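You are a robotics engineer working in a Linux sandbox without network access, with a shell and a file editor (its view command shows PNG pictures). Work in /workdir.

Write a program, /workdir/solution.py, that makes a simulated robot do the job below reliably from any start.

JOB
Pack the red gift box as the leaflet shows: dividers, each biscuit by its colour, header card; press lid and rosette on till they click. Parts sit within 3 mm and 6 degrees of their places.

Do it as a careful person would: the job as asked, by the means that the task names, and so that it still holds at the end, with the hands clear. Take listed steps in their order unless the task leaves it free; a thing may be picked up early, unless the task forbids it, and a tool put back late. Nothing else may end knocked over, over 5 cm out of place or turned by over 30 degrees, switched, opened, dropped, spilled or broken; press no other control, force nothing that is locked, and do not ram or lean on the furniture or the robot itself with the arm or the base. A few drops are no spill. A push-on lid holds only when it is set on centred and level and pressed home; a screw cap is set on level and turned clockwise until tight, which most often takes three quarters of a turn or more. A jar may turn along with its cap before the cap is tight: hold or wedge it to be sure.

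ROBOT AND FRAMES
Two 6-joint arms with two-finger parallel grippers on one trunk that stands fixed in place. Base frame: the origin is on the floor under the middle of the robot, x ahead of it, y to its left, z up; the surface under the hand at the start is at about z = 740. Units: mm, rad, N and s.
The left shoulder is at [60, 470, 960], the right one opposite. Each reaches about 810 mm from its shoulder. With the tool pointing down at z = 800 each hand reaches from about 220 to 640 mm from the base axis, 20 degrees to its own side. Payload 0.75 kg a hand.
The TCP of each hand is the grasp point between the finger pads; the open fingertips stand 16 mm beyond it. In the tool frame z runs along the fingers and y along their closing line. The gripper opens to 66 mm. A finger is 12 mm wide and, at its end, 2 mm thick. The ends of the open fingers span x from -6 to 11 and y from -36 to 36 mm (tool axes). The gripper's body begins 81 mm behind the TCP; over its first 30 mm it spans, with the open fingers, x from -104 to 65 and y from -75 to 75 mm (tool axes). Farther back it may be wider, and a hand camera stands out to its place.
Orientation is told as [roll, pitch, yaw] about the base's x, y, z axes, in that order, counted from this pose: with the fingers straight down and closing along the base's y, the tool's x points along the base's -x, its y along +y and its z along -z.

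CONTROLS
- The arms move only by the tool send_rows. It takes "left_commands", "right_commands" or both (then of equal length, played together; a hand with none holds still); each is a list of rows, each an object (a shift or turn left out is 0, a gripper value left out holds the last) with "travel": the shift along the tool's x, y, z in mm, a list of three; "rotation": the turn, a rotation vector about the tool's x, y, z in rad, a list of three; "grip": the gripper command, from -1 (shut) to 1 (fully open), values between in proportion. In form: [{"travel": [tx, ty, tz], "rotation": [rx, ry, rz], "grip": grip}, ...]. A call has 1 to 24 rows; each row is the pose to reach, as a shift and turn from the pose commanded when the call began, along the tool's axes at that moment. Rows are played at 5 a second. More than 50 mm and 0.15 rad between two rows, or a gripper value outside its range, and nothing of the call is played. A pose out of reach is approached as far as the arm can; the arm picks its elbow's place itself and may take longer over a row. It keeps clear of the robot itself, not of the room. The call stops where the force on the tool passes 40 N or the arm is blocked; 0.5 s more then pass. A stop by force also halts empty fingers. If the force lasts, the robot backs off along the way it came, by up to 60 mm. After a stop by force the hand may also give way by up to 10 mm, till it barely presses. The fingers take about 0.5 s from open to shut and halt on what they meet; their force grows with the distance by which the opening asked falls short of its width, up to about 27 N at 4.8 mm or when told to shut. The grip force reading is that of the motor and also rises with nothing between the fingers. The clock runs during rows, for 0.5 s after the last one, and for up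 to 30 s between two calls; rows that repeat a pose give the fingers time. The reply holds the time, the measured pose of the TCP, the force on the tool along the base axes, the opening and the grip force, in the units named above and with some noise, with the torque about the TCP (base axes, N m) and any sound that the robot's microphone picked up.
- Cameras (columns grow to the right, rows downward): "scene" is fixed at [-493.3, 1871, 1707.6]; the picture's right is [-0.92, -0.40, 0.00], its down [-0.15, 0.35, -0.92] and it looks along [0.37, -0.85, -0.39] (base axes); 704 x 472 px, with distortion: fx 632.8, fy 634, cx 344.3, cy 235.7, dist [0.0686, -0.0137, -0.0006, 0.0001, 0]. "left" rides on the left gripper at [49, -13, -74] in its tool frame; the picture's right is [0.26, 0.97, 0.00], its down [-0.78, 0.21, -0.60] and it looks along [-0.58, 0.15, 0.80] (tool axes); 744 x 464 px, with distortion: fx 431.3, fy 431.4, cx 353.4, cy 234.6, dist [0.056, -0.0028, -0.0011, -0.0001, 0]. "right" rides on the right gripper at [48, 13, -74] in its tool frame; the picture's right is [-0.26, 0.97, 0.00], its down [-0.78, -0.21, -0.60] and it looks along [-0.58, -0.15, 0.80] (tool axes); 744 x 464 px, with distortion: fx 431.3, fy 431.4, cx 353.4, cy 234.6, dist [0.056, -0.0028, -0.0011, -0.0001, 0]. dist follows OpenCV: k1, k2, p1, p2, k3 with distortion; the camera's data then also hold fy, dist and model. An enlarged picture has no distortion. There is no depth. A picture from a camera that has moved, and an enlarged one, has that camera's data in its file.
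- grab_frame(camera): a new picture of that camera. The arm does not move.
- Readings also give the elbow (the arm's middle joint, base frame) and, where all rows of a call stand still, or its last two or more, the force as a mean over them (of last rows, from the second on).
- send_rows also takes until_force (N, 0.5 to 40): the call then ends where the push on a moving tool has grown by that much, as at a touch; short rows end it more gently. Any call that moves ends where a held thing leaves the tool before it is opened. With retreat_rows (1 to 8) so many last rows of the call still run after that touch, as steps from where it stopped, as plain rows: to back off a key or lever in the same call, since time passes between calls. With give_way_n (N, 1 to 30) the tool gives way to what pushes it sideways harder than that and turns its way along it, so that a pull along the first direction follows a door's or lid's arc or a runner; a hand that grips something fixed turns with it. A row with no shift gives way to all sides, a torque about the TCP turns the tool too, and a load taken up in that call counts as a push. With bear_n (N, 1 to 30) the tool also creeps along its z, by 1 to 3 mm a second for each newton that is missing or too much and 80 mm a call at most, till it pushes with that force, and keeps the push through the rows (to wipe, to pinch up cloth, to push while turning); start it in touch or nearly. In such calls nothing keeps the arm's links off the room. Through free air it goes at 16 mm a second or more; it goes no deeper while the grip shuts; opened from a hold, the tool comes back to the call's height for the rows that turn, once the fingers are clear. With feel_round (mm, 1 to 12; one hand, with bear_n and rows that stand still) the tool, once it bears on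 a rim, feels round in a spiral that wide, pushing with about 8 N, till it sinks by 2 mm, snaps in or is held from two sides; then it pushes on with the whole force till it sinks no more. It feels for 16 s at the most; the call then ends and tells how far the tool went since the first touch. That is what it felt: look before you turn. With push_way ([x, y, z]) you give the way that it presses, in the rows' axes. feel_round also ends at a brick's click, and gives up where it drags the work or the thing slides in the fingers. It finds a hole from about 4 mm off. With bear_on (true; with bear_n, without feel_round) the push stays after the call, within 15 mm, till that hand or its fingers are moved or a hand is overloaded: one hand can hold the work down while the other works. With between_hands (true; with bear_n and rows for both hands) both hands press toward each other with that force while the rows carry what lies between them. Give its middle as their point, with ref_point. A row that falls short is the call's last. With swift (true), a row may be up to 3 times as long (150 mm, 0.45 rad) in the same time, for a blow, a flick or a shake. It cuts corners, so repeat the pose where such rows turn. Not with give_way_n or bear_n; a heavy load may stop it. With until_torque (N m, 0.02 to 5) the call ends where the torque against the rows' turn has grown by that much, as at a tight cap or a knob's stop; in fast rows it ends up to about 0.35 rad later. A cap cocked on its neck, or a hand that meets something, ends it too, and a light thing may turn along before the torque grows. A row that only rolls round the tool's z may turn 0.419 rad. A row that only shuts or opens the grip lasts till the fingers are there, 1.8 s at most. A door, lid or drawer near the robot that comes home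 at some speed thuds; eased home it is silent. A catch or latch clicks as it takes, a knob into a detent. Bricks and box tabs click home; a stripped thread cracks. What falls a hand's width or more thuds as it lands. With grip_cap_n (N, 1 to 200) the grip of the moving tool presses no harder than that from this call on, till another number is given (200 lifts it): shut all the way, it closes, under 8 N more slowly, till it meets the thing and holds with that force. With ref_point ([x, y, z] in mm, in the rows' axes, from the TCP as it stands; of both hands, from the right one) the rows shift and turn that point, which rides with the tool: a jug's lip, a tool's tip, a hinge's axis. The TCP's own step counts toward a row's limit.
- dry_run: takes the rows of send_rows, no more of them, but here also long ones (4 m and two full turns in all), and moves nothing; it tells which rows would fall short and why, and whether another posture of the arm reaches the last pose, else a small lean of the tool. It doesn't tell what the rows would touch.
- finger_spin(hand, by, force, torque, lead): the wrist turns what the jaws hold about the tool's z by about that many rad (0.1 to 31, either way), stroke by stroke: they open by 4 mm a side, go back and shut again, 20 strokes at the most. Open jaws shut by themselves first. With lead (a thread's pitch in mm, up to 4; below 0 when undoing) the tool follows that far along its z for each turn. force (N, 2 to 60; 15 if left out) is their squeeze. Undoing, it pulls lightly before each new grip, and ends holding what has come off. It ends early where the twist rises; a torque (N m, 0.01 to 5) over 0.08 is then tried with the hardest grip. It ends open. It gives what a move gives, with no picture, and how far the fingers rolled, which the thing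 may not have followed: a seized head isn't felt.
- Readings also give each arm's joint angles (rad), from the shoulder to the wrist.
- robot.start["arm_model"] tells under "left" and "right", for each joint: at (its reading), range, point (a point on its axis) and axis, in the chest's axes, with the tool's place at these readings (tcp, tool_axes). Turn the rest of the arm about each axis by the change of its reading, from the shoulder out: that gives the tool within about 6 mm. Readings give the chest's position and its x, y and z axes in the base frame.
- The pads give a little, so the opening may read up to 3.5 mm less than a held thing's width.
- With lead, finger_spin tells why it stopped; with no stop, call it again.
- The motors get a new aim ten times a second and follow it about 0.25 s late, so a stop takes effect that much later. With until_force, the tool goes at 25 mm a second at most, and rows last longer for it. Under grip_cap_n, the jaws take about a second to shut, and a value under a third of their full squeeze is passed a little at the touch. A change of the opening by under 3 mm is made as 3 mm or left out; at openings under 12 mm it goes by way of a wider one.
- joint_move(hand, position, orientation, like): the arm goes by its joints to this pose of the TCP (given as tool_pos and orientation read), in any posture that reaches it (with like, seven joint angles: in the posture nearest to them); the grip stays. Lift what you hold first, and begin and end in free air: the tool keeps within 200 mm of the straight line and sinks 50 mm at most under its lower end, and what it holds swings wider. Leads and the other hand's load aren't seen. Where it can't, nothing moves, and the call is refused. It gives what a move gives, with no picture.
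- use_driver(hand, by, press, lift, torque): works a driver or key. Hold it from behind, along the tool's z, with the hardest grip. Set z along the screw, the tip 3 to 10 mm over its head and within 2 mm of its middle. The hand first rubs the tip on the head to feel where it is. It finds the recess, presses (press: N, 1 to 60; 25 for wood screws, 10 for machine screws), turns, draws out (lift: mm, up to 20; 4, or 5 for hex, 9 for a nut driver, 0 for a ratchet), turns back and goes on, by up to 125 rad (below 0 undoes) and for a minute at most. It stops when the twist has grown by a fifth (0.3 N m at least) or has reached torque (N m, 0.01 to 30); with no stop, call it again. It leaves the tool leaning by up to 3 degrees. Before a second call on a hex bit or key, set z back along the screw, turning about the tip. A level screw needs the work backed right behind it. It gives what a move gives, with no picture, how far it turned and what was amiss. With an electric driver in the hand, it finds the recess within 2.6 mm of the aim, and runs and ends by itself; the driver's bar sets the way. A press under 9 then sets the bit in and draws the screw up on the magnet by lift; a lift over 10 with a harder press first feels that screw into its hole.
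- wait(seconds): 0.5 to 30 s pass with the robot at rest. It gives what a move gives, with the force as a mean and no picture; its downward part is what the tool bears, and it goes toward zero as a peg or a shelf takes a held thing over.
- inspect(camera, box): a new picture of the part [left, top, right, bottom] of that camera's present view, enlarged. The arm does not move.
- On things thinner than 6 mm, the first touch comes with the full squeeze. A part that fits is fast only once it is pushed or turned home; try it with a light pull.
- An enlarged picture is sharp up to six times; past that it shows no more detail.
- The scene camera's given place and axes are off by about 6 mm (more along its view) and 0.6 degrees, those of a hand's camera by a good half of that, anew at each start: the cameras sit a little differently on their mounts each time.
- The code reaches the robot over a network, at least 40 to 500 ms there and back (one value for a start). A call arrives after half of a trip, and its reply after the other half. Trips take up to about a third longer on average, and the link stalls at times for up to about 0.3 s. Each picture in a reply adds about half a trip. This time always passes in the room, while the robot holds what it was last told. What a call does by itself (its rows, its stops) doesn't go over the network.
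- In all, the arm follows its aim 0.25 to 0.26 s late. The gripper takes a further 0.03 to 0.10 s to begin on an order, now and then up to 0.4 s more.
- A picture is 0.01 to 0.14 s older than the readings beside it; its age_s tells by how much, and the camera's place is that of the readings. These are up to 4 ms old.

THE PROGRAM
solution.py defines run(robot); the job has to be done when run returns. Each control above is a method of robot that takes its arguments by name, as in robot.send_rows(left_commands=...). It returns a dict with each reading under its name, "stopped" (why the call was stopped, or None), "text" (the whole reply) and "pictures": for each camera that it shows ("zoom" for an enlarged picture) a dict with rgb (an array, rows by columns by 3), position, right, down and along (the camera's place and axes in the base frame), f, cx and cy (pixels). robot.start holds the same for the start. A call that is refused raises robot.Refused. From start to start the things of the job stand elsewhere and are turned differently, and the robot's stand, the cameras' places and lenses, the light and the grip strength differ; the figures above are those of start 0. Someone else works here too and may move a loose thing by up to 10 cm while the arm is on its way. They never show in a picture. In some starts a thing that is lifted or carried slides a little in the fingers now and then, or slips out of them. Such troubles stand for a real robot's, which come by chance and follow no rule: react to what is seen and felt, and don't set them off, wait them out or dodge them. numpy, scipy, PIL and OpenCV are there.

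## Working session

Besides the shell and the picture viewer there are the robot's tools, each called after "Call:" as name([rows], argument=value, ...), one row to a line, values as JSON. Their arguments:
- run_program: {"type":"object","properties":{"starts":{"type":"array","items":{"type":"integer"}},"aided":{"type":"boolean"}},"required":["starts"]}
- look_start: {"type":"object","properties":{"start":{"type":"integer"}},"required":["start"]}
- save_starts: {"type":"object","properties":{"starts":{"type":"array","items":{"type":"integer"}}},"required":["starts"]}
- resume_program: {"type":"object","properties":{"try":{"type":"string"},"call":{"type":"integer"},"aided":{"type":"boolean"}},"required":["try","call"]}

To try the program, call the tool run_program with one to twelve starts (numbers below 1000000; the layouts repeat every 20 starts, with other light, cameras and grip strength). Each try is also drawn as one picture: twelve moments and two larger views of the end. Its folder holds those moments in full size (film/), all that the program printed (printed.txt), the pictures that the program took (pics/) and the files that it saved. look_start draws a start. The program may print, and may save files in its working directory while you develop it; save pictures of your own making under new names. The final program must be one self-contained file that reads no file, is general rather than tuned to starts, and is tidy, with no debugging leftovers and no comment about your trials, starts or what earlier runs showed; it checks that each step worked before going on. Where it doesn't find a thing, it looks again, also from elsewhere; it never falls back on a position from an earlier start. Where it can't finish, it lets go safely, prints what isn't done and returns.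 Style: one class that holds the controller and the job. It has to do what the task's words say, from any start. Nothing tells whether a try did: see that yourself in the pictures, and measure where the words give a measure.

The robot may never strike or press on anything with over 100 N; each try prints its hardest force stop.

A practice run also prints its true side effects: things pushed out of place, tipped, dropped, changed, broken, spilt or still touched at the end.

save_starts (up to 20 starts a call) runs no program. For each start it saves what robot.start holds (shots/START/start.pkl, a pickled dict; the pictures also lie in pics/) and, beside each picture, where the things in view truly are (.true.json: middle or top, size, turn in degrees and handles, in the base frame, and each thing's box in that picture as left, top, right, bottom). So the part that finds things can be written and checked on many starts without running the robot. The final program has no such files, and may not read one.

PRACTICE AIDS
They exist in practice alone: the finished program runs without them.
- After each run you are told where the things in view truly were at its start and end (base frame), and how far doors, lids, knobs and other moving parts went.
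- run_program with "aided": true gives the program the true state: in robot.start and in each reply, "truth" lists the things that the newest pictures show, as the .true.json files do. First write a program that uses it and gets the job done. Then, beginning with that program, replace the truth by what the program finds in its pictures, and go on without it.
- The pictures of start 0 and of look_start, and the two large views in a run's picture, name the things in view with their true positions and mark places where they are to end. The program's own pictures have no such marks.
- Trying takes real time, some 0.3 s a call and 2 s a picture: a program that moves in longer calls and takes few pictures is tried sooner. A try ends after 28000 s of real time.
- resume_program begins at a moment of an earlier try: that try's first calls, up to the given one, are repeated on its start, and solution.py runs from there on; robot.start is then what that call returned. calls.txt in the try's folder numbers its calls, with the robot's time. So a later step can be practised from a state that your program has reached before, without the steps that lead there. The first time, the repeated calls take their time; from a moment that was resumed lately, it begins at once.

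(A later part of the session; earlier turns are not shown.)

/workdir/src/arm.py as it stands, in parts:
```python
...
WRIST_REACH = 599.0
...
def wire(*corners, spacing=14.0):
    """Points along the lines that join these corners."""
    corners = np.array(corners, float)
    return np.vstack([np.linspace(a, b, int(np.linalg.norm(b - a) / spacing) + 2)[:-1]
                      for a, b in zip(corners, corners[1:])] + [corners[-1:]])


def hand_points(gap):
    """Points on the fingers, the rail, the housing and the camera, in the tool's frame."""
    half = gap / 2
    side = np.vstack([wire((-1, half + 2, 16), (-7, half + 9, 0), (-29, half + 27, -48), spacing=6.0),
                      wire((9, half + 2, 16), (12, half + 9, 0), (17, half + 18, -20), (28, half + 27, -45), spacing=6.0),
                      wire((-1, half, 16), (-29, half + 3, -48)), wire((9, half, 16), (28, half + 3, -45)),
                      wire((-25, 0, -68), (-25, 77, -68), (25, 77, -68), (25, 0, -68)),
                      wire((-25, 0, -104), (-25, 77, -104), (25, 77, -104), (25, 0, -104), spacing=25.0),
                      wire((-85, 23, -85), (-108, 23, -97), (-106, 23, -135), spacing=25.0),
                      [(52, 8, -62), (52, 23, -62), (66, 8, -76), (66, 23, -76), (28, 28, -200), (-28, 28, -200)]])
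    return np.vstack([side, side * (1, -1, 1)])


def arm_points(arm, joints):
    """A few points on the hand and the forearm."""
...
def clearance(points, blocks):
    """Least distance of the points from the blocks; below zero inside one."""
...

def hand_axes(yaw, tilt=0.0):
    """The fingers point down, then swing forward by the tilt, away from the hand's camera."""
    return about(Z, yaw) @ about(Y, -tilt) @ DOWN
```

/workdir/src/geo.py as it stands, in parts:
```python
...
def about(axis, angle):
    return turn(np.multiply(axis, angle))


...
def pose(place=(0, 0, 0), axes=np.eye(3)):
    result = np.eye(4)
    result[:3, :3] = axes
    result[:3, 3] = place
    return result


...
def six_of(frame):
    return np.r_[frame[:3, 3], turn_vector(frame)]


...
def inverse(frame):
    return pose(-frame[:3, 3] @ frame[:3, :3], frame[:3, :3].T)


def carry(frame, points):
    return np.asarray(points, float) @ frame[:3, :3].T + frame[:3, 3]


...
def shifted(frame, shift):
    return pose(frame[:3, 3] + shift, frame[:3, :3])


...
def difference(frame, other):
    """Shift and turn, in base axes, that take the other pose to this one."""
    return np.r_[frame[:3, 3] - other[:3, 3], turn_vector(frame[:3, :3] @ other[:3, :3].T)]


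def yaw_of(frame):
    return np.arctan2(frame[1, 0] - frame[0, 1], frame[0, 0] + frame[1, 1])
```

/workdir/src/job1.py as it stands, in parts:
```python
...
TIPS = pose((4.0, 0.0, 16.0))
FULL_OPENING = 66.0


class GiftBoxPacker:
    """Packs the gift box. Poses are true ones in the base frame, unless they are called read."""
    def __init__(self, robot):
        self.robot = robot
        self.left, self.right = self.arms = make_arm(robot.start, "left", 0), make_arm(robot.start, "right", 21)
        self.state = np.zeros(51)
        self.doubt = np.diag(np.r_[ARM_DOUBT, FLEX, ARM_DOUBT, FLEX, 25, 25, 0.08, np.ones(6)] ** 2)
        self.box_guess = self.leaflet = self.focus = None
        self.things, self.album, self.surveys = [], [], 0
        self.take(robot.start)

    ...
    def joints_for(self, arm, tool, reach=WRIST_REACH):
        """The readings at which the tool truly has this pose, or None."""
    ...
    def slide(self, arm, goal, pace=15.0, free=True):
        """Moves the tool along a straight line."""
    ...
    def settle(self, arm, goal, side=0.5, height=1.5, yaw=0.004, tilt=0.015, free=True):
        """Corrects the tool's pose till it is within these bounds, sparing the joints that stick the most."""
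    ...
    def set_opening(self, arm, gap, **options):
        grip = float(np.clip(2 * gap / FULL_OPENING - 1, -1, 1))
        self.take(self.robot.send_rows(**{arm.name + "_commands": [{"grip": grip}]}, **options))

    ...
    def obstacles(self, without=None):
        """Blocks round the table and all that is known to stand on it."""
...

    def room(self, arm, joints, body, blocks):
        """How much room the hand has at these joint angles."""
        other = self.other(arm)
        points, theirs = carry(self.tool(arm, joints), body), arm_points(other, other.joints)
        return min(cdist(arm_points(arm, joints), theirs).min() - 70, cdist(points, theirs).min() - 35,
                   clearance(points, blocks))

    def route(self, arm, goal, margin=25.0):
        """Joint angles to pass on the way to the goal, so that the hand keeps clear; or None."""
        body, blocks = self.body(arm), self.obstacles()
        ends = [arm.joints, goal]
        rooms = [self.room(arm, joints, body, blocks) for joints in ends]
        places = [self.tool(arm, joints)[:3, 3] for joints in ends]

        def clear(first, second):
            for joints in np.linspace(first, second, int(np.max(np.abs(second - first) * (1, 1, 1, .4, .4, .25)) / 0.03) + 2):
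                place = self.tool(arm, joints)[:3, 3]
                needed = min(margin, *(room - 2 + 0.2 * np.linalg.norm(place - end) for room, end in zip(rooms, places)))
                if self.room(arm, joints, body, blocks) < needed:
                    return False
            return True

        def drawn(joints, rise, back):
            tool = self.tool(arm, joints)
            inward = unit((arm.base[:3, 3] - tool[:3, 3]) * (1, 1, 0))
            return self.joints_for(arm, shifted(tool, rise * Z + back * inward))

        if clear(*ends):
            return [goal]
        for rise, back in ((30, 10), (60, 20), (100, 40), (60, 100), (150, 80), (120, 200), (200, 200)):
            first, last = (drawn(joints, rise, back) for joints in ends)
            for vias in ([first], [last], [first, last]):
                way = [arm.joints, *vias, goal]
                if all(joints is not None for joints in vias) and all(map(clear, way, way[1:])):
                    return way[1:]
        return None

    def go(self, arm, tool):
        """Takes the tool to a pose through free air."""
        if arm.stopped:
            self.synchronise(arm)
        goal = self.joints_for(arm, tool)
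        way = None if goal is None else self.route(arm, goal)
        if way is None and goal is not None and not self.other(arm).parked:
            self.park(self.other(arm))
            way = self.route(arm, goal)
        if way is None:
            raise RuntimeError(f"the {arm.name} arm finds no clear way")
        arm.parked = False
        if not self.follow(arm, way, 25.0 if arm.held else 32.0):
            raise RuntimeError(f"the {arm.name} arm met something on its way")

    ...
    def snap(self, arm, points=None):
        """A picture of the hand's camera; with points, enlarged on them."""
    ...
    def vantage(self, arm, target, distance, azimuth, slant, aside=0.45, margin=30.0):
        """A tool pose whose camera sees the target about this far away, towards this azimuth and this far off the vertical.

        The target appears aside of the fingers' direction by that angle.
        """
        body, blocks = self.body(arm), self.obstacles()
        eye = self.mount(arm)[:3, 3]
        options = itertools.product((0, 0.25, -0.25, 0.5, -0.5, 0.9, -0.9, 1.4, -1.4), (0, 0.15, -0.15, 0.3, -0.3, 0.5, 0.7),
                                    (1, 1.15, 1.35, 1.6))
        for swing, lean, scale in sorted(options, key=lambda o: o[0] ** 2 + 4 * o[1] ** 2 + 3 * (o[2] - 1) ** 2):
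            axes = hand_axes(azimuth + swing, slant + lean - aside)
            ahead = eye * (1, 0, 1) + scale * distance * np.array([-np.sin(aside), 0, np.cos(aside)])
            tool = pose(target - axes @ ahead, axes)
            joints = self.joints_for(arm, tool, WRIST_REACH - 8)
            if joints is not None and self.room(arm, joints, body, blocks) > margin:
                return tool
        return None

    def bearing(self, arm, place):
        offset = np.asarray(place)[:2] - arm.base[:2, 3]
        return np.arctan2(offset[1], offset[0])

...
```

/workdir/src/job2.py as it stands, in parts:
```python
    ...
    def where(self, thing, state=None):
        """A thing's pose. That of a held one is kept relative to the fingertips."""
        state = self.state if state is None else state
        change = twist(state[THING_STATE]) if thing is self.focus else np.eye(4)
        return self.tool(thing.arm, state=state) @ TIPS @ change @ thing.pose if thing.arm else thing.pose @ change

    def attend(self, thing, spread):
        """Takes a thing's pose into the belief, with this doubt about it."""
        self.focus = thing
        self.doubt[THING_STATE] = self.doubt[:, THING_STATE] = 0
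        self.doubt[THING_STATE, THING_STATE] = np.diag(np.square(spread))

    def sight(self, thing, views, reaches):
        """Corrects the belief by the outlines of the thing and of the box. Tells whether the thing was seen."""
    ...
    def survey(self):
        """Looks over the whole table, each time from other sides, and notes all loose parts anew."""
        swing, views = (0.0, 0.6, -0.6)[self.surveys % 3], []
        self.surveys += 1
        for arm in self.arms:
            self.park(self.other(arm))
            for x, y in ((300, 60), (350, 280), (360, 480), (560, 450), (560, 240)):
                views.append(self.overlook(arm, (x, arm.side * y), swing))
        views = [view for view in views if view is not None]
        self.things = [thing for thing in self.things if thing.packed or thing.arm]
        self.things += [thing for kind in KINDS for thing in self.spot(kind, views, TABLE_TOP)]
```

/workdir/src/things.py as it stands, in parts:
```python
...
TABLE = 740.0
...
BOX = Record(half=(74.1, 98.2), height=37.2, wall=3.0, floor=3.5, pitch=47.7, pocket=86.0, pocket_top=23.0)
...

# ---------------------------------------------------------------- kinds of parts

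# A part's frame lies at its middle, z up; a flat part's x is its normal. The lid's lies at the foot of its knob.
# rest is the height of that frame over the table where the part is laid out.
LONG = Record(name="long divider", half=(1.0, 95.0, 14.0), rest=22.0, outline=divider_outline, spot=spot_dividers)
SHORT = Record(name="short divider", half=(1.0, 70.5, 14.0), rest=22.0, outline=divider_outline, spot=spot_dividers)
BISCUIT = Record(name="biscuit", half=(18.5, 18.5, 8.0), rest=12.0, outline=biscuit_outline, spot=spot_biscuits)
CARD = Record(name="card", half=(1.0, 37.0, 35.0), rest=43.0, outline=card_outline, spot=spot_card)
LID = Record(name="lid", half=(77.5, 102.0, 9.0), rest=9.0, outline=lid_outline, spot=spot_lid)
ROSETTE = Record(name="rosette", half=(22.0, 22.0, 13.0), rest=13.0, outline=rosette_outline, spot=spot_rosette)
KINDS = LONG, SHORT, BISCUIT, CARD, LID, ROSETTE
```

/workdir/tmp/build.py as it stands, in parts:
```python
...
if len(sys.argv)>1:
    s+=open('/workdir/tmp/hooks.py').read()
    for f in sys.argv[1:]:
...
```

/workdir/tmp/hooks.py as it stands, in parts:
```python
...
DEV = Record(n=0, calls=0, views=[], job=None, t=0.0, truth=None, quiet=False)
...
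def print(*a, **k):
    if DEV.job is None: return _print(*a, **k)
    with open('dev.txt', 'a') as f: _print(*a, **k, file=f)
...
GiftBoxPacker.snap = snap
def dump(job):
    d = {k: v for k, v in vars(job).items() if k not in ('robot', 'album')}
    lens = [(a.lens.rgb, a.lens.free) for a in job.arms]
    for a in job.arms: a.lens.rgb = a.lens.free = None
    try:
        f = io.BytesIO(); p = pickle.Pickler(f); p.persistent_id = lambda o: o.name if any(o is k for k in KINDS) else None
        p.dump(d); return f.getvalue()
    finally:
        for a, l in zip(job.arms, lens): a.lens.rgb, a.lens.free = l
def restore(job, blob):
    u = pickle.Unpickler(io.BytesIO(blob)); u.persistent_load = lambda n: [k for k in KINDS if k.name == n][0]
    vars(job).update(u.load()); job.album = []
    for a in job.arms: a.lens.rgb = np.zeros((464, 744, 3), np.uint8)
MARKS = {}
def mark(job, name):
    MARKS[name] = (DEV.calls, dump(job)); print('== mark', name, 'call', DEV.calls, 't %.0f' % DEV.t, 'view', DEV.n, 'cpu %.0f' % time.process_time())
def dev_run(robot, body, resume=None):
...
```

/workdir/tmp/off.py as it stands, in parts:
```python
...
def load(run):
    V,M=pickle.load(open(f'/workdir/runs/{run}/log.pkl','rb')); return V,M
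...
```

```bash
cd /workdir; python - <<'E'
s=open('src/things.py').read()
a=s.index("# ---------------------------------------------------------------- kinds of parts")
s=s[:a]+'''# ---------------------------------------------------------------- kinds of parts

def grasps(height, offsets, tilts, yaws):
    """Poses of the fingertips in a part's frame, each with what speaks against it."""
    return [(pose((0, offset, height), hand_axes(yaw, tilt)), 4 * tilt ** 2 + (offset / 70) ** 2)
            for offset, tilt, yaw in itertools.product(offsets, tilts, yaws)]


HALF_TURNS = 0.0, np.pi
DIAGONALS = np.radians([45, 135, -45, -135])
ALL_ROUND = np.radians(np.arange(0, 360, 15))
TILTS = 0.0, 0.15, 0.3, 0.45, 0.6

# A part's frame lies at its middle, z up, and a flat part's x is its normal; the lid's lies at the foot of its knob.
#   rest: height of that frame over the table where the part is laid out; loose: doubt about that pose
#   taken, set: turns about z that change nothing where it is taken and where it is set
#   width, opening, squeeze: for the fingers; entry: height over its place at which it begins to enter
LONG = Record(name="long divider", half=(1.0, 95.0, 14.0), rest=22.0, loose=(5, 6, 0.7, 0.004, 0.03, 0.03),
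              outline=divider_outline, spot=spot_dividers, taken=HALF_TURNS, set=HALF_TURNS,
              grasps=grasps(0.0, (24, -24, -62, -72), (-0.3, -0.15, *TILTS), [np.pi / 2]),
              width=2.0, opening=13.0, squeeze=200, entry=34.0)
SHORT = Record(**{**vars(LONG), "name": "short divider", "half": (1.0, 70.5, 14.0),
                  "grasps": grasps(0.0, (0, 4, -40, -45), (-0.3, -0.15, *TILTS), [np.pi / 2])})
BISCUIT = Record(name="biscuit", half=(18.5, 18.5, 8.0), rest=12.0, loose=(6, 6, 1.5, 0.02, 0.02, 0.01),
                 outline=biscuit_outline, spot=spot_biscuits, taken=ALL_ROUND, set=DIAGONALS,
                 grasps=grasps(-3.0, [0], TILTS, [0]), width=37.0, opening=52.0, squeeze=4, entry=34.0)
CARD = Record(name="card", half=(1.0, 37.0, 35.0), rest=43.0, loose=(8, 4, 0.7, 0.004, 0.04, 0.06),
              outline=card_outline, spot=spot_card, taken=HALF_TURNS, set=HALF_TURNS,
              grasps=grasps(19.0, (0, -12, -22), (*TILTS, 0.75, 0.9), [np.pi / 2]),
              width=2.0, opening=16.0, squeeze=200, entry=20.0)
LID = Record(name="lid", half=(77.5, 101.5, 9.0), rest=9.0, loose=(5, 5, 0.6, 0.003, 0.003, 0.03),
             outline=lid_outline, spot=spot_lid, taken=HALF_TURNS, set=HALF_TURNS,
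             grasps=grasps(4.0, [0], TILTS, ALL_ROUND[:12]), width=18.0, opening=34.0, squeeze=200, entry=8.0)
ROSETTE = Record(name="rosette", half=(22.0, 22.0, 13.0), rest=13.0, loose=(6, 6, 0.6, 0.01, 0.01, 0.01),
                 outline=rosette_outline, spot=spot_rosette, taken=ALL_ROUND, set=ALL_ROUND,
                 grasps=grasps(-4.0, [0], TILTS, [0]), width=43.0, opening=60.0, squeeze=20, entry=17.0)
KINDS = LONG, SHORT, CARD, LID, ROSETTE, BISCUIT

# The leaflet's rows of biscuits from near to far, each from left to right.
ROWS = ("brown", "pink", "green", "white"), ("pink", "green", "white", "brown"), ("green", "white", "brown", "pink")


def leaflet_steps():
    """The parts in the leaflet's order, each with its place in the box's frame."""
    def step(kind, x, y, z, yaw=0.0, colour=None):
        return Record(kind=kind, colour=colour, place=pose((x, y, z), about(Z, yaw)), thing=None)

    pitch, floor, lid = BOX.pitch, BOX.floor, BOX.height + 2
    return [*(step(LONG, side * pitch / 2, 0, floor + LONG.half[2]) for side in (1, -1)),
            *(step(SHORT, 0, side * pitch, floor + SHORT.half[2], np.pi / 2) for side in (1, 0, -1)),
            *(step(BISCUIT, (i - 1) * pitch, (1.5 - k) * pitch, floor + BISCUIT.half[2], colour=colour)
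              for i, row in enumerate(ROWS) for k, colour in enumerate(row)),
            step(CARD, BOX.pocket, 0, floor + CARD.half[2]), step(LID, 0, 0, lid), step(ROSETTE, 0, 0, lid + ROSETTE.rest)]
'''
open('src/things.py','w').write(s)
s=open('src/arm.py').read()
a=s.index('\n\ndef hand_axes'); h=s[a:]; s=s[:a]
s=s.replace('''wire((-1, half + 2, 16), (-7, half + 9, 0), (-29, half + 27, -48), spacing=6.0)''','''wire((-1, half + 2, 16), (-7, half + 9, 0), (-29, half + 27, -48), spacing=3.0)''').replace("(28, half + 27, -45), spacing=6.0)","(28, half + 27, -45), spacing=3.0)")
open('src/arm.py','w').write(s)
open('src/geo.py','a').write(h)

s=open('src/job1.py').read()
s=s.replace("self.things, self.album, self.surveys = [], [], 0\n","self.steps, self.things, self.album, self.surveys = leaflet_steps(), [], [], 0\n")
a=s.index('    def room('); b=s.index('    def route(')
s=s[:a]+'''    def apart(self, arm, joints, body):
        """How much room the other arm leaves at these joint angles."""
        other = self.other(arm)
        theirs = arm_points(other, other.joints)
        return min(cdist(arm_points(arm, joints), theirs).min() - 70,
                   cdist(carry(self.tool(arm, joints), body), theirs).min() - 35)

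    def room(self, arm, joints, body, blocks):
        return min(self.apart(arm, joints, body), clearance(carry(self.tool(arm, joints), body), blocks))

'''+s[b:]
s=s.replace('''        goal = self.joints_for(arm, tool)
        way = None if goal is None else self.route(arm, goal)
        if way is None and goal is not None and not self.other(arm).parked:
''','''        goal = self.joints_for(arm, tool, WRIST_REACH + 3)
        if goal is None:
            raise RuntimeError(f"the {arm.name} arm cannot reach its goal")
        way = self.route(arm, goal) if self.apart(arm, goal, self.body(arm)) > 10 else None
        if way is None:
''')
s=s.replace('''            if joints is not None and self.room(arm, joints, body, blocks) > margin:
                return tool
''','''            sight_line = np.linspace(carry(tool, eye), target, 16)[:-5]
            if joints is not None and self.room(arm, joints, body, blocks) > margin and clearance(sight_line, blocks) > 20:
                return tool
''')
open('src/job1.py','w').write(s)
s=open('src/job2.py').read()
s=s.replace("((300, 60), (350, 280), (360, 480), (560, 450), (560, 240))","((300, 60), (300, 290), (310, 500), (520, 470), (520, 240))")
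open('src/job2.py','w').write(s)
E
cat > src/job3.py <<'E'

    # ------------------------------------------------------------ planning

    def effort(self, arm, tips, opening, blocks):
        """What speaks against working with the fingertips at this pose; infinite without reach or room."""
        tool = tips @ inverse(TIPS)
        low, high = (self.joints_for(arm, shifted(tool, rise * Z), WRIST_REACH - 3) for rise in (0, HOVER))
        if low is None or high is None:
            return np.inf
        room = clearance(carry(tool, hand_points(opening)), blocks)
        if room < 1.5:
            return np.inf
        return (low[5] / 2.5) ** 2 + low[3] ** 2 + 0.1 / low[2] ** 2 + 3 / room

    def plan(self, thing, source, target):
        """The easiest way for one arm to take a thing from one pose to another, or None."""
        kind, blocks, plans = thing.kind, self.obstacles(thing), []
        drop = 26.0 if kind is BISCUIT and target[2, 3] < TABLE + BOX.height and self.over_box(target) else 0.0
        for arm, (grasp, cost) in itertools.product(self.arms, kind.grasps):
            frames = []
            for frame, yaws, rise in ((target, kind.set if self.over_box(target) else kind.taken, drop), (source, kind.taken, 0.0)):
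                options = [frame @ pose(axes=about(Z, yaw)) for yaw in yaws]
                efforts = [self.effort(arm, shifted(option, rise * Z) @ grasp, kind.opening, blocks) for option in options]
                cost += min(efforts)
                if cost == np.inf:
                    break
                frames.append(options[np.argmin(efforts)])
            else:
                plans.append(Record(cost=cost, arm=arm, thing=thing, grasp=grasp, target=frames[0], source=frames[1]))
        return min(plans, key=lambda plan: plan.cost, default=None)

    def over_box(self, frame):
        return np.all(np.abs(carry(inverse(self.box()), frame[:3, 3])[:2]) < np.add(BOX.half, (20, 0)))

    # ------------------------------------------------------------ taking and setting

    def corners(self, thing, frame=None):
        return carry(self.where(thing) if frame is None else frame, CORNERS * thing.kind.half)

    def observe(self, arm, place):
        """Turns the other hand's camera on a place at which this arm works."""
        other = self.other(arm)
        tool = self.vantage(other, place, 230, self.bearing(other, place), 0.95)
        if tool is None:
            raise RuntimeError(f"the {other.name} hand finds no place to watch from")
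        if np.max(np.abs(difference(tool, self.tool(other)) * (1, 1, 1, 200, 200, 200))) > 35:
            self.go(other, tool)

    def watch(self, arm, thing, reaches):
        """Measures a thing at the box, from the other hand."""
        box = carry(self.box(), CORNERS * (*BOX.half, 0) + BOX.height * Z)
        return self.sight(thing, [self.snap(self.other(arm), np.vstack([box, self.corners(thing)]))], reaches)

    def pick(self, plan):
        arm, thing, kind = plan.arm, plan.thing, plan.thing.kind
        thing.pose = plan.source

        def goal(rise=0.0):
            return shifted(self.where(thing) @ plan.grasp @ inverse(TIPS), rise * Z)

        self.set_opening(arm, FULL_OPENING)
        self.go(arm, goal(HOVER))
        self.attend(thing, kind.loose)
        if not self.sight(thing, [self.snap(arm)], (10, 6, 3, 1.5, 1)):
            raise RuntimeError(f"the {kind.name} is not where it was")
        self.set_opening(arm, kind.opening)
        above = kind.half[2] - plan.grasp[2, 3] + 4
        self.slide(arm, goal(above))
        self.settle(arm, goal(above), 1.0, 2.5, 0.015)
        self.slide(arm, goal(), 8.0)
        self.settle(arm, goal(), 0.6, 1.2, 0.008)
        self.set_opening(arm, 0.0, grip_cap_n=kind.squeeze)
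        held = inverse(self.tool(arm) @ TIPS) @ self.where(thing)
        thing.pose, thing.arm, thing.lodged, arm.held = pose(held[:3, 3] * (1, 0, 1), plan.grasp[:3, :3].T), arm, False, thing
        self.slide(arm, shifted(self.tool(arm), HOVER * Z), 10.0, free=False)
        self.check_grip(arm)

    def check_grip(self, arm):
        if not arm.held.kind.width - 4 < arm.gap < arm.held.kind.width + 4:
            raise RuntimeError(f"the {arm.held.kind.name} is not between the fingers")

    def release(self, arm, opening):
        thing = arm.held
        thing.pose, thing.arm, arm.held = self.where(thing), None, None
        self.set_opening(arm, opening)

    def insert(self, arm, place):
        """Sets a flat part into its slot; the place is given in the box's frame."""
        thing, kind = arm.held, arm.held.kind

        def goal(rise=0.0):
            return shifted(self.box() @ place @ inverse(TIPS @ thing.pose), rise * Z)

        self.go(arm, goal(kind.entry + 10))
        self.observe(arm, carry(self.box() @ place, 25 * Z))
        self.attend(thing, (3, 0.4, 3, 0.05, 0.06, 0.015))
        if not self.watch(arm, thing, (10, 6, 3, 1.5, 0.8)):
            raise RuntimeError(f"the {kind.name} is not seen in the hand")
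        self.slide(arm, goal(kind.entry + 3))
        self.settle(arm, goal(kind.entry + 3), tilt=0.008)
        self.watch(arm, thing, (2, 1, 0.7))
        self.settle(arm, goal(kind.entry + 3), tilt=0.008)
        self.slide(arm, goal(1.0), 4.0, free=False)
        thing.lodged = True
        self.attend(thing, (2, 0.4, 2, 0.05, 0.05, 0.015))
        self.watch(arm, thing, (6, 3, 1.5, 0.8))
        self.release(arm, kind.opening)
        self.slide(arm, shifted(self.tool(arm), HOVER * Z), 10.0)
        thing.pose = self.box() @ place
        self.attend(thing, (0.6, 1, 3, 0.04, 0.03, 0.006))
        self.watch(arm, thing, (6, 3, 1.5, 0.8))
        thing.packed = True
E
python - <<'E'
s=open('/workdir/src/job1.py').read()
s=s.replace("FULL_OPENING = 66.0\n","FULL_OPENING = 66.0\nHOVER = 45.0\nCORNERS = np.array(list(itertools.product((1, -1), repeat=3)))\n")
open('/workdir/src/job1.py','w').write(s)
s=open('/workdir/tmp/hooks.py').read()
s=s.replace("def dump(job):",'''def wrap(name, after):
    f = getattr(GiftBoxPacker, name, None)
    if f is None: return
    def g(self, *a, **k):
        c = DEV.calls; r = f(self, *a, **k)
        if DEV.job is not None: after(self, r, DEV.calls - c, *a, **k)
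        return r
    setattr(GiftBoxPacker, name, g)
def six(d): return '[%.1f %.1f %.1f | %.1f %.1f %.1f]' % (*d[:3], *np.degrees(d[3:]))
def force(arm): return np.round(DEV.last.get(arm.name + '_ft_force', [0, 0, 0]), 0)
wrap('settle', lambda s, r, n, arm, goal, *a, **k: print('   settle', n, r, six(difference(s.tool(arm), goal))))
wrap('slide', lambda s, r, n, arm, goal, *a, **k: print('   slide', r, six(difference(s.tool(arm), goal)), force(arm), 'gap %.1f' % arm.gap, 'call', DEV.calls))
wrap('sight', lambda s, r, n, t, *a, **k: print('   sight', r, t.kind.name, 'in box', six(six_of(inverse(s.box()) @ s.where(t))), 'in hand ' + six(difference(t.pose, inverse(DEV.plan.grasp))) if t.arm and hasattr(DEV, 'plan') else ''))
_pick = GiftBoxPacker.pick
def pick(self, plan):
    DEV.plan = plan; g = plan.grasp
    print('PICK', plan.thing.kind.name, plan.thing.colour, plan.arm.name, 'cost %.1f' % plan.cost, 'at', plan.source[:2, 3], 'offset', g[1, 3], 'tilt %.2f' % np.arccos(-g[2, 2]), 'call', DEV.calls, 'view', DEV.n)
    return _pick(self, plan)
GiftBoxPacker.pick = pick
def show(job):
    B = inverse(job.box())
    print('box', job.box()[:2, 3], 'leaflet', (B @ job.leaflet)[:2, 3], '%.0f' % np.degrees(yaw_of(B @ job.leaflet)))
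    print(' '.join('%s(%.0f %.0f %.0f)' % (t.colour or t.kind.name[:5], *job.where(t)[:2, 3], np.degrees(yaw_of(job.where(t)))) for t in job.things))
def dump(job):''')
s=s.replace("u.load()); job.album = []","u.load()); job.album = []\n    if not hasattr(job, 'steps'): job.steps = leaflet_steps()")
open('/workdir/tmp/hooks.py','w').write(s)
E
cat > tmp/exp4.py <<'E'
def body(job):
    for t in job.things: t.pose[2,3]=TABLE+t.kind.rest
    for i,step in enumerate(job.steps[:4]):
        plans=[job.plan(t,t.pose,job.box()@step.place) for t in job.things if t.kind is step.kind and not t.packed]
        plan=min((p for p in plans if p),key=lambda p:p.cost)
        job.pick(plan); job.insert(plan.arm,inverse(job.box())@plan.target if 0 else step.place@pose(axes=about(Z,yaw_of(inverse(job.box()@step.place)@plan.target)//np.pi*0+np.pi*round(yaw_of(inverse(job.box()@step.place)@plan.target)/np.pi))))
        mark(job,'step%d'%i)
def run(robot): dev_run(robot,body,('011_start3','surveyed'))
E
python tmp/build.py tmp/exp4.py
```

```text
1370 lines
```

Call:
resume_program(try="011_start3", call=59)

```text
start 3: the program ran to its end; ended at 215 s after 60 calls; force stops 0; side effects: gift short is still touched; picture: runs/013_start3/film.png
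truly, at the start (base frame, mm): long divider middle [364.0, -350.0, 762.0], turned -90.0 degrees; long divider middle [396.0, -350.0, 762.0], turned -90.0 degrees; short divider middle [268.0, -350.0, 762.0], turned -90.0 degrees; short divider middle [300.0, -350.0, 762.0], turned -90.0 degrees; short divider middle [332.0, -350.0, 762.0], turned -90.0 degrees; iced biscuit middle [381.0, 205.0, 752.0], turned -128.0 degrees; iced biscuit middle [339.0, 63.0, 752.0], turned -33.0 degrees; iced biscuit middle [326.0, 128.0, 752.0], turned -16.0 degrees; iced biscuit middle [303.0, 262.0, 752.0], turned 45.0 degrees; iced biscuit middle [394.0, 142.0, 752.0], turned 37.0 degrees; iced biscuit middle [369.0, 270.0, 752.0], turned 174.0 degrees; iced biscuit middle [316.0, 193.0, 752.0], turned -35.0 degrees; iced biscuit middle [457.0, 152.0, 752.0], turned -82.0 degrees; iced biscuit middle [448.0, 216.0, 752.0], turned 138.0 degrees; iced biscuit middle [403.0, 72.0, 752.0], turned -102.0 degrees; iced biscuit middle [469.0, 84.0, 752.0], turned -110.0 degrees
truly, at the end (base frame, mm): long divider middle [468.0, -105.0, 758.0], turned -90.0 degrees; long divider middle [420.0, -105.0, 758.0], turned -90.0 degrees; short divider middle [268.0, -350.0, 762.0], turned -90.0 degrees; short divider middle [293.0, -351.0, 831.0], turned -90.0 degrees; short divider middle [332.0, -350.0, 762.0], turned -90.0 degrees; iced biscuit middle [381.0, 205.0, 752.0], turned -128.0 degrees; iced biscuit middle [339.0, 63.0, 752.0], turned -33.0 degrees; iced biscuit middle [326.0, 128.0, 752.0], turned -16.0 degrees; iced biscuit middle [303.0, 262.0, 752.0], turned 45.0 degrees; iced biscuit middle [394.0, 142.0, 752.0], turned 37.0 degrees; iced biscuit middle [369.0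, 270.0, 752.0], turned 174.0 degrees; iced biscuit middle [316.0, 193.0, 752.0], turned -35.0 degrees; iced biscuit middle [457.0, 152.0, 752.0], turned -82.0 degrees; iced biscuit middle [448.0, 216.0, 752.0], turned 138.0 degrees; iced biscuit middle [403.0, 72.0, 752.0], turned -102.0 degrees; iced biscuit middle [469.0, 84.0, 752.0], turned -110.0 degrees
EXC Refused('row 1 steps farther than a row can; nothing moved')
```

```bash
cd /workdir; cat runs/013_start3/dev.txt | cut -c1-220
```

```text
PICK long divider None right cost 1.0 at [ 365.75 -347.75] offset 24.0 tilt 0.00 call 59 view 0
   fit sight<g [0] hits [25 23] of [34 30] strain 5.6
   sight True long divider in box [-76.1 -252.5 21.9 | -0.0 -3.5 -0.0] 
   slide True [-0.2 -1.2 -1.3 | -0.1 0.1 -0.2] [ 3.  1. -2.] gap 13.5 call 64
   settle 1 True [-0.4 -0.4 -1.4 | -0.1 0.1 -0.2]
   slide True [0.4 -0.1 0.1 | -0.1 -0.1 0.1] [1. 1. 0.] gap 13.5 call 66
   settle 0 True [0.4 -0.1 0.1 | -0.1 -0.1 0.1]
   slide True [-1.1 -0.4 -0.8 | 0.0 0.2 -0.2] [ 6.  3. -1.] gap 1.1 call 68
   fit sight<g [1] hits [76 42] of [143 101] strain 6.8
   sight True long divider in box [25.2 8.6 65.1 | 0.9 0.1 0.1] in hand [-7.3 -0.0 -0.2 | -0.5 -0.5 -0.0]
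   slide True [-1.6 -0.7 -5.2 | -0.4 0.3 -0.1] [ 4.  5. -2.] gap 1.1 call 72
   settle 3 True [-0.4 0.1 0.4 | 0.2 0.1 -0.2]
   fit sight<g [2] hits [62 42] of [142  91] strain 1.6
   sight False long divider in box [23.3 0.2 54.9 | 0.2 0.1 -0.2] in hand [-7.3 -0.0 -0.2 | -0.5 -0.5 -0.0]
   settle 0 True [-0.4 0.1 0.4 | 0.2 0.1 -0.2]
   slide True [0.6 0.7 4.0 | 0.1 -0.1 -0.1] [-14. -12.  -0.] gap 1.1 call 77
   fit sight<g [3] hits [54 61] of [71 78] strain 5.9
   sight True long divider in box [24.6 0.7 23.3 | -0.5 0.2 -0.0] in hand [-7.3 -0.0 -0.8 | -0.7 -0.0 -0.1]
   slide True [-0.0 -0.5 -2.3 | -0.1 0.1 0.0] [-4. -3. -3.] gap 13.2 call 80
   fit sight<g [4] hits [68 69] of [88 91] strain 4.1
   sight True long divider in box [25.4 -0.1 18.5 | -0.1 0.1 -0.0] 
== mark step0 call 81 t 148 view 5 cpu 3
PICK long divider None right cost 0.8 at [ 396.5  -347.75] offset 24.0 tilt 0.00 call 81 view 5
   fit sight<g [5] hits [46 66] of [50 93] strain 2.8
   sight True long divider in box [-45.6 -241.8 22.1 | 0.0 -0.3 0.1] 
   slide True [-0.2 -0.2 0.5 | 0.0 0.1 0.1] [-4. -2. -0.] gap 13.2 call 86
   settle 0 True [-0.2 -0.2 0.5 | 0.0 0.1 0.1]
   slide True [-1.0 0.1 0.2 | -0.1 0.1 0.2] [ 2.  1. -2.] gap 13.2 call 87
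   settle 2 True [-0.5 -0.2 0.3 | 0.1 0.0 -0.0]
   slide True [0.2 -0.5 0.7 | -0.1 -0.1 -0.0] [-2. -2. -1.] gap 1.1 call 91
   fit sight<g [6] hits [69 53] of [145 123] strain 5.8
   sight True long divider in box [-24.8 -3.7 65.0 | 0.0 0.2 -0.2] in hand [3.3 0.2 -0.8 | -0.4 0.1 0.1]
   slide True [0.6 -0.2 0.3 | -0.0 -0.0 0.1] [-4. -5. -2.] gap 1.1 call 96
   settle 1 True [0.3 0.2 0.5 | -0.0 -0.0 0.1]
   fit sight<g [7] hits [59 51] of [145 121] strain 1.6
   sight False long divider in box [-23.5 0.2 55.0 | -0.0 -0.0 0.1] in hand [3.3 0.2 -0.8 | -0.4 0.1 0.1]
   settle 0 True [0.3 0.2 0.5 | -0.0 -0.0 0.1]
   slide True [0.2 0.3 0.6 | 0.1 -0.2 0.1] [ 8. 11.  0.] gap 1.1 call 99
   fit sight<g [8] hits [53 54] of [ 75 108] strain 4.1
   sight True long divider in box [-23.6 0.3 18.9 | -0.0 -0.2 0.1] in hand [3.3 0.2 -0.6 | -0.3 0.2 0.1]
   slide True [0.0 -0.7 -1.9 | -0.1 0.0 0.1] [ 2.  2. -1.] gap 13.2 call 102
   fit sight<g [9] hits [68 77] of [ 88 120] strain 3.0
   sight True long divider in box [-23.3 -0.0 18.8 | -0.2 0.1 -0.0] 
== mark step1 call 103 t 190 view 10 cpu 5
PICK short divider None right cost 0.9 at [ 302.75 -348.5 ] offset 0.0 tilt 0.00 call 103 view 10
   fit sight<g [10] hits [35 24] of [46 35] strain 2.5
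   sight True short divider in box [-141.4 -241.7 22.1 | 0.0 -0.3 0.6] 
   slide True [-2.7 -0.1 -1.4 | -0.2 0.3 -0.2] [ 1. -1. -4.] gap 13.2 call 108
   settle 4 True [0.1 0.4 -1.2 | 0.2 -0.4 0.1]
   slide True [0.2 -0.6 -1.2 | 0.1 -0.0 0.2] [-1.  0. -2.] gap 13.2 call 113
   settle 3 True [0.2 -0.2 0.6 | 0.2 -0.0 0.2]
   slide True [-7.3 -1.3 23.8 | 0.3 -0.5 0.1] [3. 1. 3.] gap 1.1 call 118
es=about(Z,yaw_of(inverse(job.box()@step.place)@plan.target)//np.pi*0+np.pi*round(yaw_of(inverse(job.box()@step.place)@plan.target)/np.pi))))
                    ~~~~~~~~~~^^^^^^^^^^^^^^^^^^^^^^^^^^^^^^^^^^^^^^^^^^^^^^^^^^^^^^^^^^^^^^^^^^^^^^^^^^^^^^^^^^^^^^^^^^^^^^^^^^^^^^^^^^^^^^^^^^^^^^^^^^^^^^^^^^^^^^^^^^^^^^^^^^^^^^^^^^^^^^^^^^^^^^^^^^^^^^^^^^^^^^^^^^^^^^
  File "solution.py", line 1243, in insert
    self.go(arm, goal(kind.entry + 10))
    ~~~~~~~^^^^^^^^^^^^^^^^^^^^^^^^^^^^
  File "solution.py", line 950, in go
    if not self.follow(arm, way, 25.0 if arm.held else 32.0):
           ~~~~~~~~~~~^^^^^^^^^^^^^^^^^^^^^^^^^^^^^^^^^^^^^^
  File "solution.py", line 832, in follow
    if not self.play(arm, commands + [commands[-1]] * 2 + [goal + sag(arm, goal) + arm.lead.mean(0)]):
           ~~~~~~~~~^^^^^^^^^^^^^^^^^^^^^^^^^^^^^^^^^^^^^^^^^^^^^^^^^^^^^^^^^^^^^^^^^^^^^^^^^^^^^^^^^
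  File "solution.py", line 808, in play
    reply = self.take(self.robot.send_rows(**{arm.name + "_commands": rows}, **options))
                      ~~~~~~~~~~~~~~~~~~~~^^^^^^^^^^^^^^^^^^^^^^^^^^^^^^^^^^^^^^^^^^^^^
  File "solution.py", line 1297, in call
    r = getattr(s._r, name)(**k); DEV.calls += 1; DEV.t = r.get('t', DEV.t)
           ~~~~~~~~~~~~^^
Refused: row 1 steps farther than a row can; nothing moved

calls 118 views 11 cpu 6
```

```bash
cd /workdir; ls; ls src tmp runs; wc -l src/*.py; cat src/geo.py src/arm.py
```

```text
pics
runs
shots
solution.py
src
start0
tmp
runs:
002_start1
003_start1
004_start1
005_start1
006_start1
007_start2
007_start4
007_start7
008_start1
008_start7
009_start0
009_start12
009_start13
009_start17
009_start6
009_start7
010_start3
011_start3
012_start3
013_start3

src:
arm.py
geo.py
job1.py
job2.py
job3.py
things.py
vis.py

tmp:
a.jpg
a.png
b.jpg
base.py
build.py
cal.pkl
cam6.pkl
dev.py
exp1.py
exp2.py
exp3.py
exp4.py
hooks.py
kin.py
m_left0.jpg
m_left1.jpg
m_right0.jpg
m_right1.jpg
m_scene0.jpg
m_scene1.jpg
mg.py
mont.py
off.py
t.py
t2.py
t3.py
t4.py
t5.py
t6.py
  114 src/arm.py
   84 src/geo.py
  370 src/job1.py
   57 src/job2.py
  112 src/job3.py
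  280 src/things.py
  244 src/vis.py
 1261 total
import itertools
from types import SimpleNamespace as Record

import cv2
import numpy as np
from scipy.spatial.distance import cdist
from scipy.spatial.transform import Rotation

X, Y, Z = np.eye(3)
DOWN = np.diag([-1.0, 1.0, -1.0])


# ---------------------------------------------------------------- poses

def turn(vector):
    """Rotation matrix of a rotation vector."""
    return cv2.Rodrigues(np.asarray(vector, float))[0]


def about(axis, angle):
    return turn(np.multiply(axis, angle))


def turn_vector(matrix):
    return Rotation.from_matrix(matrix[:3, :3]).as_rotvec()


def pose(place=(0, 0, 0), axes=np.eye(3)):
    result = np.eye(4)
    result[:3, :3] = axes
    result[:3, 3] = place
    return result


def twist(six):
    """Pose made of a shift and a rotation vector."""
    return pose(six[:3], turn(six[3:6]))


def six_of(frame):
    return np.r_[frame[:3, 3], turn_vector(frame)]


def small_twist(frame):
    return np.r_[frame[:3, 3], frame[2, 1], frame[0, 2], frame[1, 0]]


def inverse(frame):
    return pose(-frame[:3, 3] @ frame[:3, :3], frame[:3, :3].T)


def carry(frame, points):
    return np.asarray(points, float) @ frame[:3, :3].T + frame[:3, 3]


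def unit(vectors):
    vectors = np.asarray(vectors, float)
    return vectors / np.maximum(np.linalg.norm(vectors, axis=-1, keepdims=True), 1e-9)


def shifted(frame, shift):
    return pose(frame[:3, 3] + shift, frame[:3, :3])


def blend(first, second, share):
    """The pose that lies this share of the way from the first to the second."""
    axes = turn(share * turn_vector(second[:3, :3] @ first[:3, :3].T)) @ first[:3, :3]
    return pose(first[:3, 3] + share * (second[:3, 3] - first[:3, 3]), axes)


def difference(frame, other):
    """Shift and turn, in base axes, that take the other pose to this one."""
    return np.r_[frame[:3, 3] - other[:3, 3], turn_vector(frame[:3, :3] @ other[:3, :3].T)]


def yaw_of(frame):
    return np.arctan2(frame[1, 0] - frame[0, 1], frame[0, 0] + frame[1, 1])




def hand_axes(yaw, tilt=0.0):
    """The fingers point down, then swing forward by the tilt, away from the hand's camera."""
    return about(Z, yaw) @ about(Y, -tilt) @ DOWN


# ---------------------------------------------------------------- the arms

JOINTS = [0, 1, 3, 4, 5, 6]
WRIST_REACH = 599.0
FRICTION = np.array([0.003, 0.0195, 0.0075, 0.003, 0.004, 0.004])
SAG = np.array([-4.8e-5, -2.0e-5])


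def read_pose(reply, name):
    axes = Rotation.from_euler("xyz", reply[name + "_orientation"]).as_matrix() @ DOWN
    return pose(reply[name + "_tool_pos"], axes)


def make_arm(start, name, first):
    """An arm's links and its state; its calibration begins at this index of the belief."""
    model = start["arm_model"][name]
    _, shoulder, _, elbow, _, wrist, _ = np.array(model["point"])
    chest = pose(start["chest position"], Rotation.from_matrix(np.transpose(start["chest axes"])).as_matrix())
    upper, outward = elbow - shoulder, unit((wrist - shoulder) * (1, 1, 0))
    lens = make_view(start["pictures"][name])
    return Record(name=name, side=np.sign(shoulder[1]), base=chest @ pose(shoulder), upper=np.linalg.norm(upper),
                  fore=np.linalg.norm(wrist - elbow), hand=np.linalg.norm(model["tcp"] - wrist),
                  bend=np.arctan2(upper @ outward, upper[2]) - model["at"][1], limits=np.array(model["range"])[JOINTS],
                  offsets=slice(first, first + 6), shift=slice(first + 6, first + 9),
                  mounting=slice(first + 9, first + 15), flex=slice(first + 15, first + 21),
                  mount=inverse(read_pose(start, name)) @ lens.read, lens=lens,
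                  lead=np.array([FRICTION, -FRICTION]), aim=None, joints=None, gap=None, held=None,
                  stopped=True, parked=False, balance=np.ones(3))


def forward(arm, joints):
    """The tool's pose as it is read at these joint angles."""
    upper, fore = joints[1] + arm.bend, joints[1] + joints[2]
    waist = about(Z, joints[0])
    axes = waist @ about(Y, fore) @ about(Z, joints[3]) @ about(Y, joints[4]) @ about(Z, joints[5])
    wrist = waist @ (arm.upper * np.array([np.sin(upper), 0, np.cos(upper)])
                     + arm.fore * np.array([np.sin(fore), 0, np.cos(fore)]))
    return arm.base @ pose(wrist + arm.hand * axes[:, 2], axes)


def backward(arm, tool, reach=WRIST_REACH):
    """The joint angles at which this pose is read, or None beyond the reach."""
    local = inverse(arm.base) @ tool
    wrist = local[:3, 3] - arm.hand * local[:3, 2]
    span = np.linalg.norm(wrist)
    if not 150 < span <= reach:
        return None
    waist, polar = np.arctan2(wrist[1], wrist[0]), np.arccos(wrist[2] / span)
    upper = polar - np.arccos(min(1.0, (arm.upper ** 2 + span ** 2 - arm.fore ** 2) / (2 * arm.upper * span)))
    fore = polar + np.arccos(min(1.0, (arm.fore ** 2 + span ** 2 - arm.upper ** 2) / (2 * arm.fore * span)))
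    rest = (about(Z, waist) @ about(Y, fore)).T @ local[:3, :3]
    return np.array([waist, upper - arm.bend, fore - upper + arm.bend, np.arctan2(rest[1, 2], rest[0, 2]),
                     np.arccos(np.clip(rest[2, 2], -1, 1)), np.arctan2(rest[2, 1], -rest[2, 0])])


def jacobian(arm, joints):
    """Shift and turn of the tool, in base axes, for each joint."""
    tool = forward(arm, joints)
    return np.column_stack([difference(forward(arm, joints + step), tool) / 1e-5 for step in 1e-5 * np.eye(6)])


def sag(arm, joints):
    """How far the command stands from a joint that rests in the middle of its friction."""
    tool = forward(arm, joints)
    radius = np.linalg.norm((tool[:3, 3] - 120 * tool[:3, 2] - arm.base[:3, 3])[:2])
    levers = np.array([radius, radius - arm.upper * np.sin(joints[1] + arm.bend)])
    return np.r_[0, SAG * levers, 0, 0, 0]


# ---------------------------------------------------------------- room for the hands

def wire(*corners, spacing=14.0):
    """Points along the lines that join these corners."""
    corners = np.array(corners, float)
    return np.vstack([np.linspace(a, b, int(np.linalg.norm(b - a) / spacing) + 2)[:-1]
                      for a, b in zip(corners, corners[1:])] + [corners[-1:]])


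def hand_points(gap):
    """Points on the fingers, the rail, the housing and the camera, in the tool's frame."""
    half = gap / 2
    side = np.vstack([wire((-1, half + 2, 16), (-7, half + 9, 0), (-29, half + 27, -48), spacing=3.0),
                      wire((9, half + 2, 16), (12, half + 9, 0), (17, half + 18, -20), (28, half + 27, -45), spacing=3.0),
                      wire((-1, half, 16), (-29, half + 3, -48)), wire((9, half, 16), (28, half + 3, -45)),
                      wire((-25, 0, -68), (-25, 77, -68), (25, 77, -68), (25, 0, -68)),
                      wire((-25, 0, -104), (-25, 77, -104), (25, 77, -104), (25, 0, -104), spacing=25.0),
                      wire((-85, 23, -85), (-108, 23, -97), (-106, 23, -135), spacing=25.0),
                      [(52, 8, -62), (52, 23, -62), (66, 8, -76), (66, 23, -76), (28, 28, -200), (-28, 28, -200)]])
    return np.vstack([side, side * (1, -1, 1)])


def arm_points(arm, joints):
    """A few points on the hand and the forearm."""
    tool = forward(arm, joints)
    polar = joints[1] + arm.bend
    elbow = carry(arm.base, about(Z, joints[0]) @ (arm.upper * np.array([np.sin(polar), 0, np.cos(polar)])))
    hand = carry(tool, [(0, 30, 10), (0, -30, 10), (0, 45, -40), (0, -45, -40), (0, 65, -85), (0, -65, -85),
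                        (0, 0, -85), (45, 0, -75), (-45, 0, -110), (-90, 0, -110), (0, 0, -145)])
    return np.vstack([hand, wire(tool[:3, 3] - arm.hand * tool[:3, 2], elbow, spacing=50.0)])


def block(frame, half, middle=(0, 0, 0)):
    return inverse(frame @ pose(middle)), np.array(half, float)


def clearance(points, blocks):
    """Least distance of the points from the blocks; below zero inside one."""
    least = np.inf
    for into, half in blocks:
        beyond = np.abs(carry(into, points)) - half
        least = min(least, np.min(np.linalg.norm(np.maximum(beyond, 0), axis=1) + np.minimum(beyond.max(1), 0)))
    return least
```

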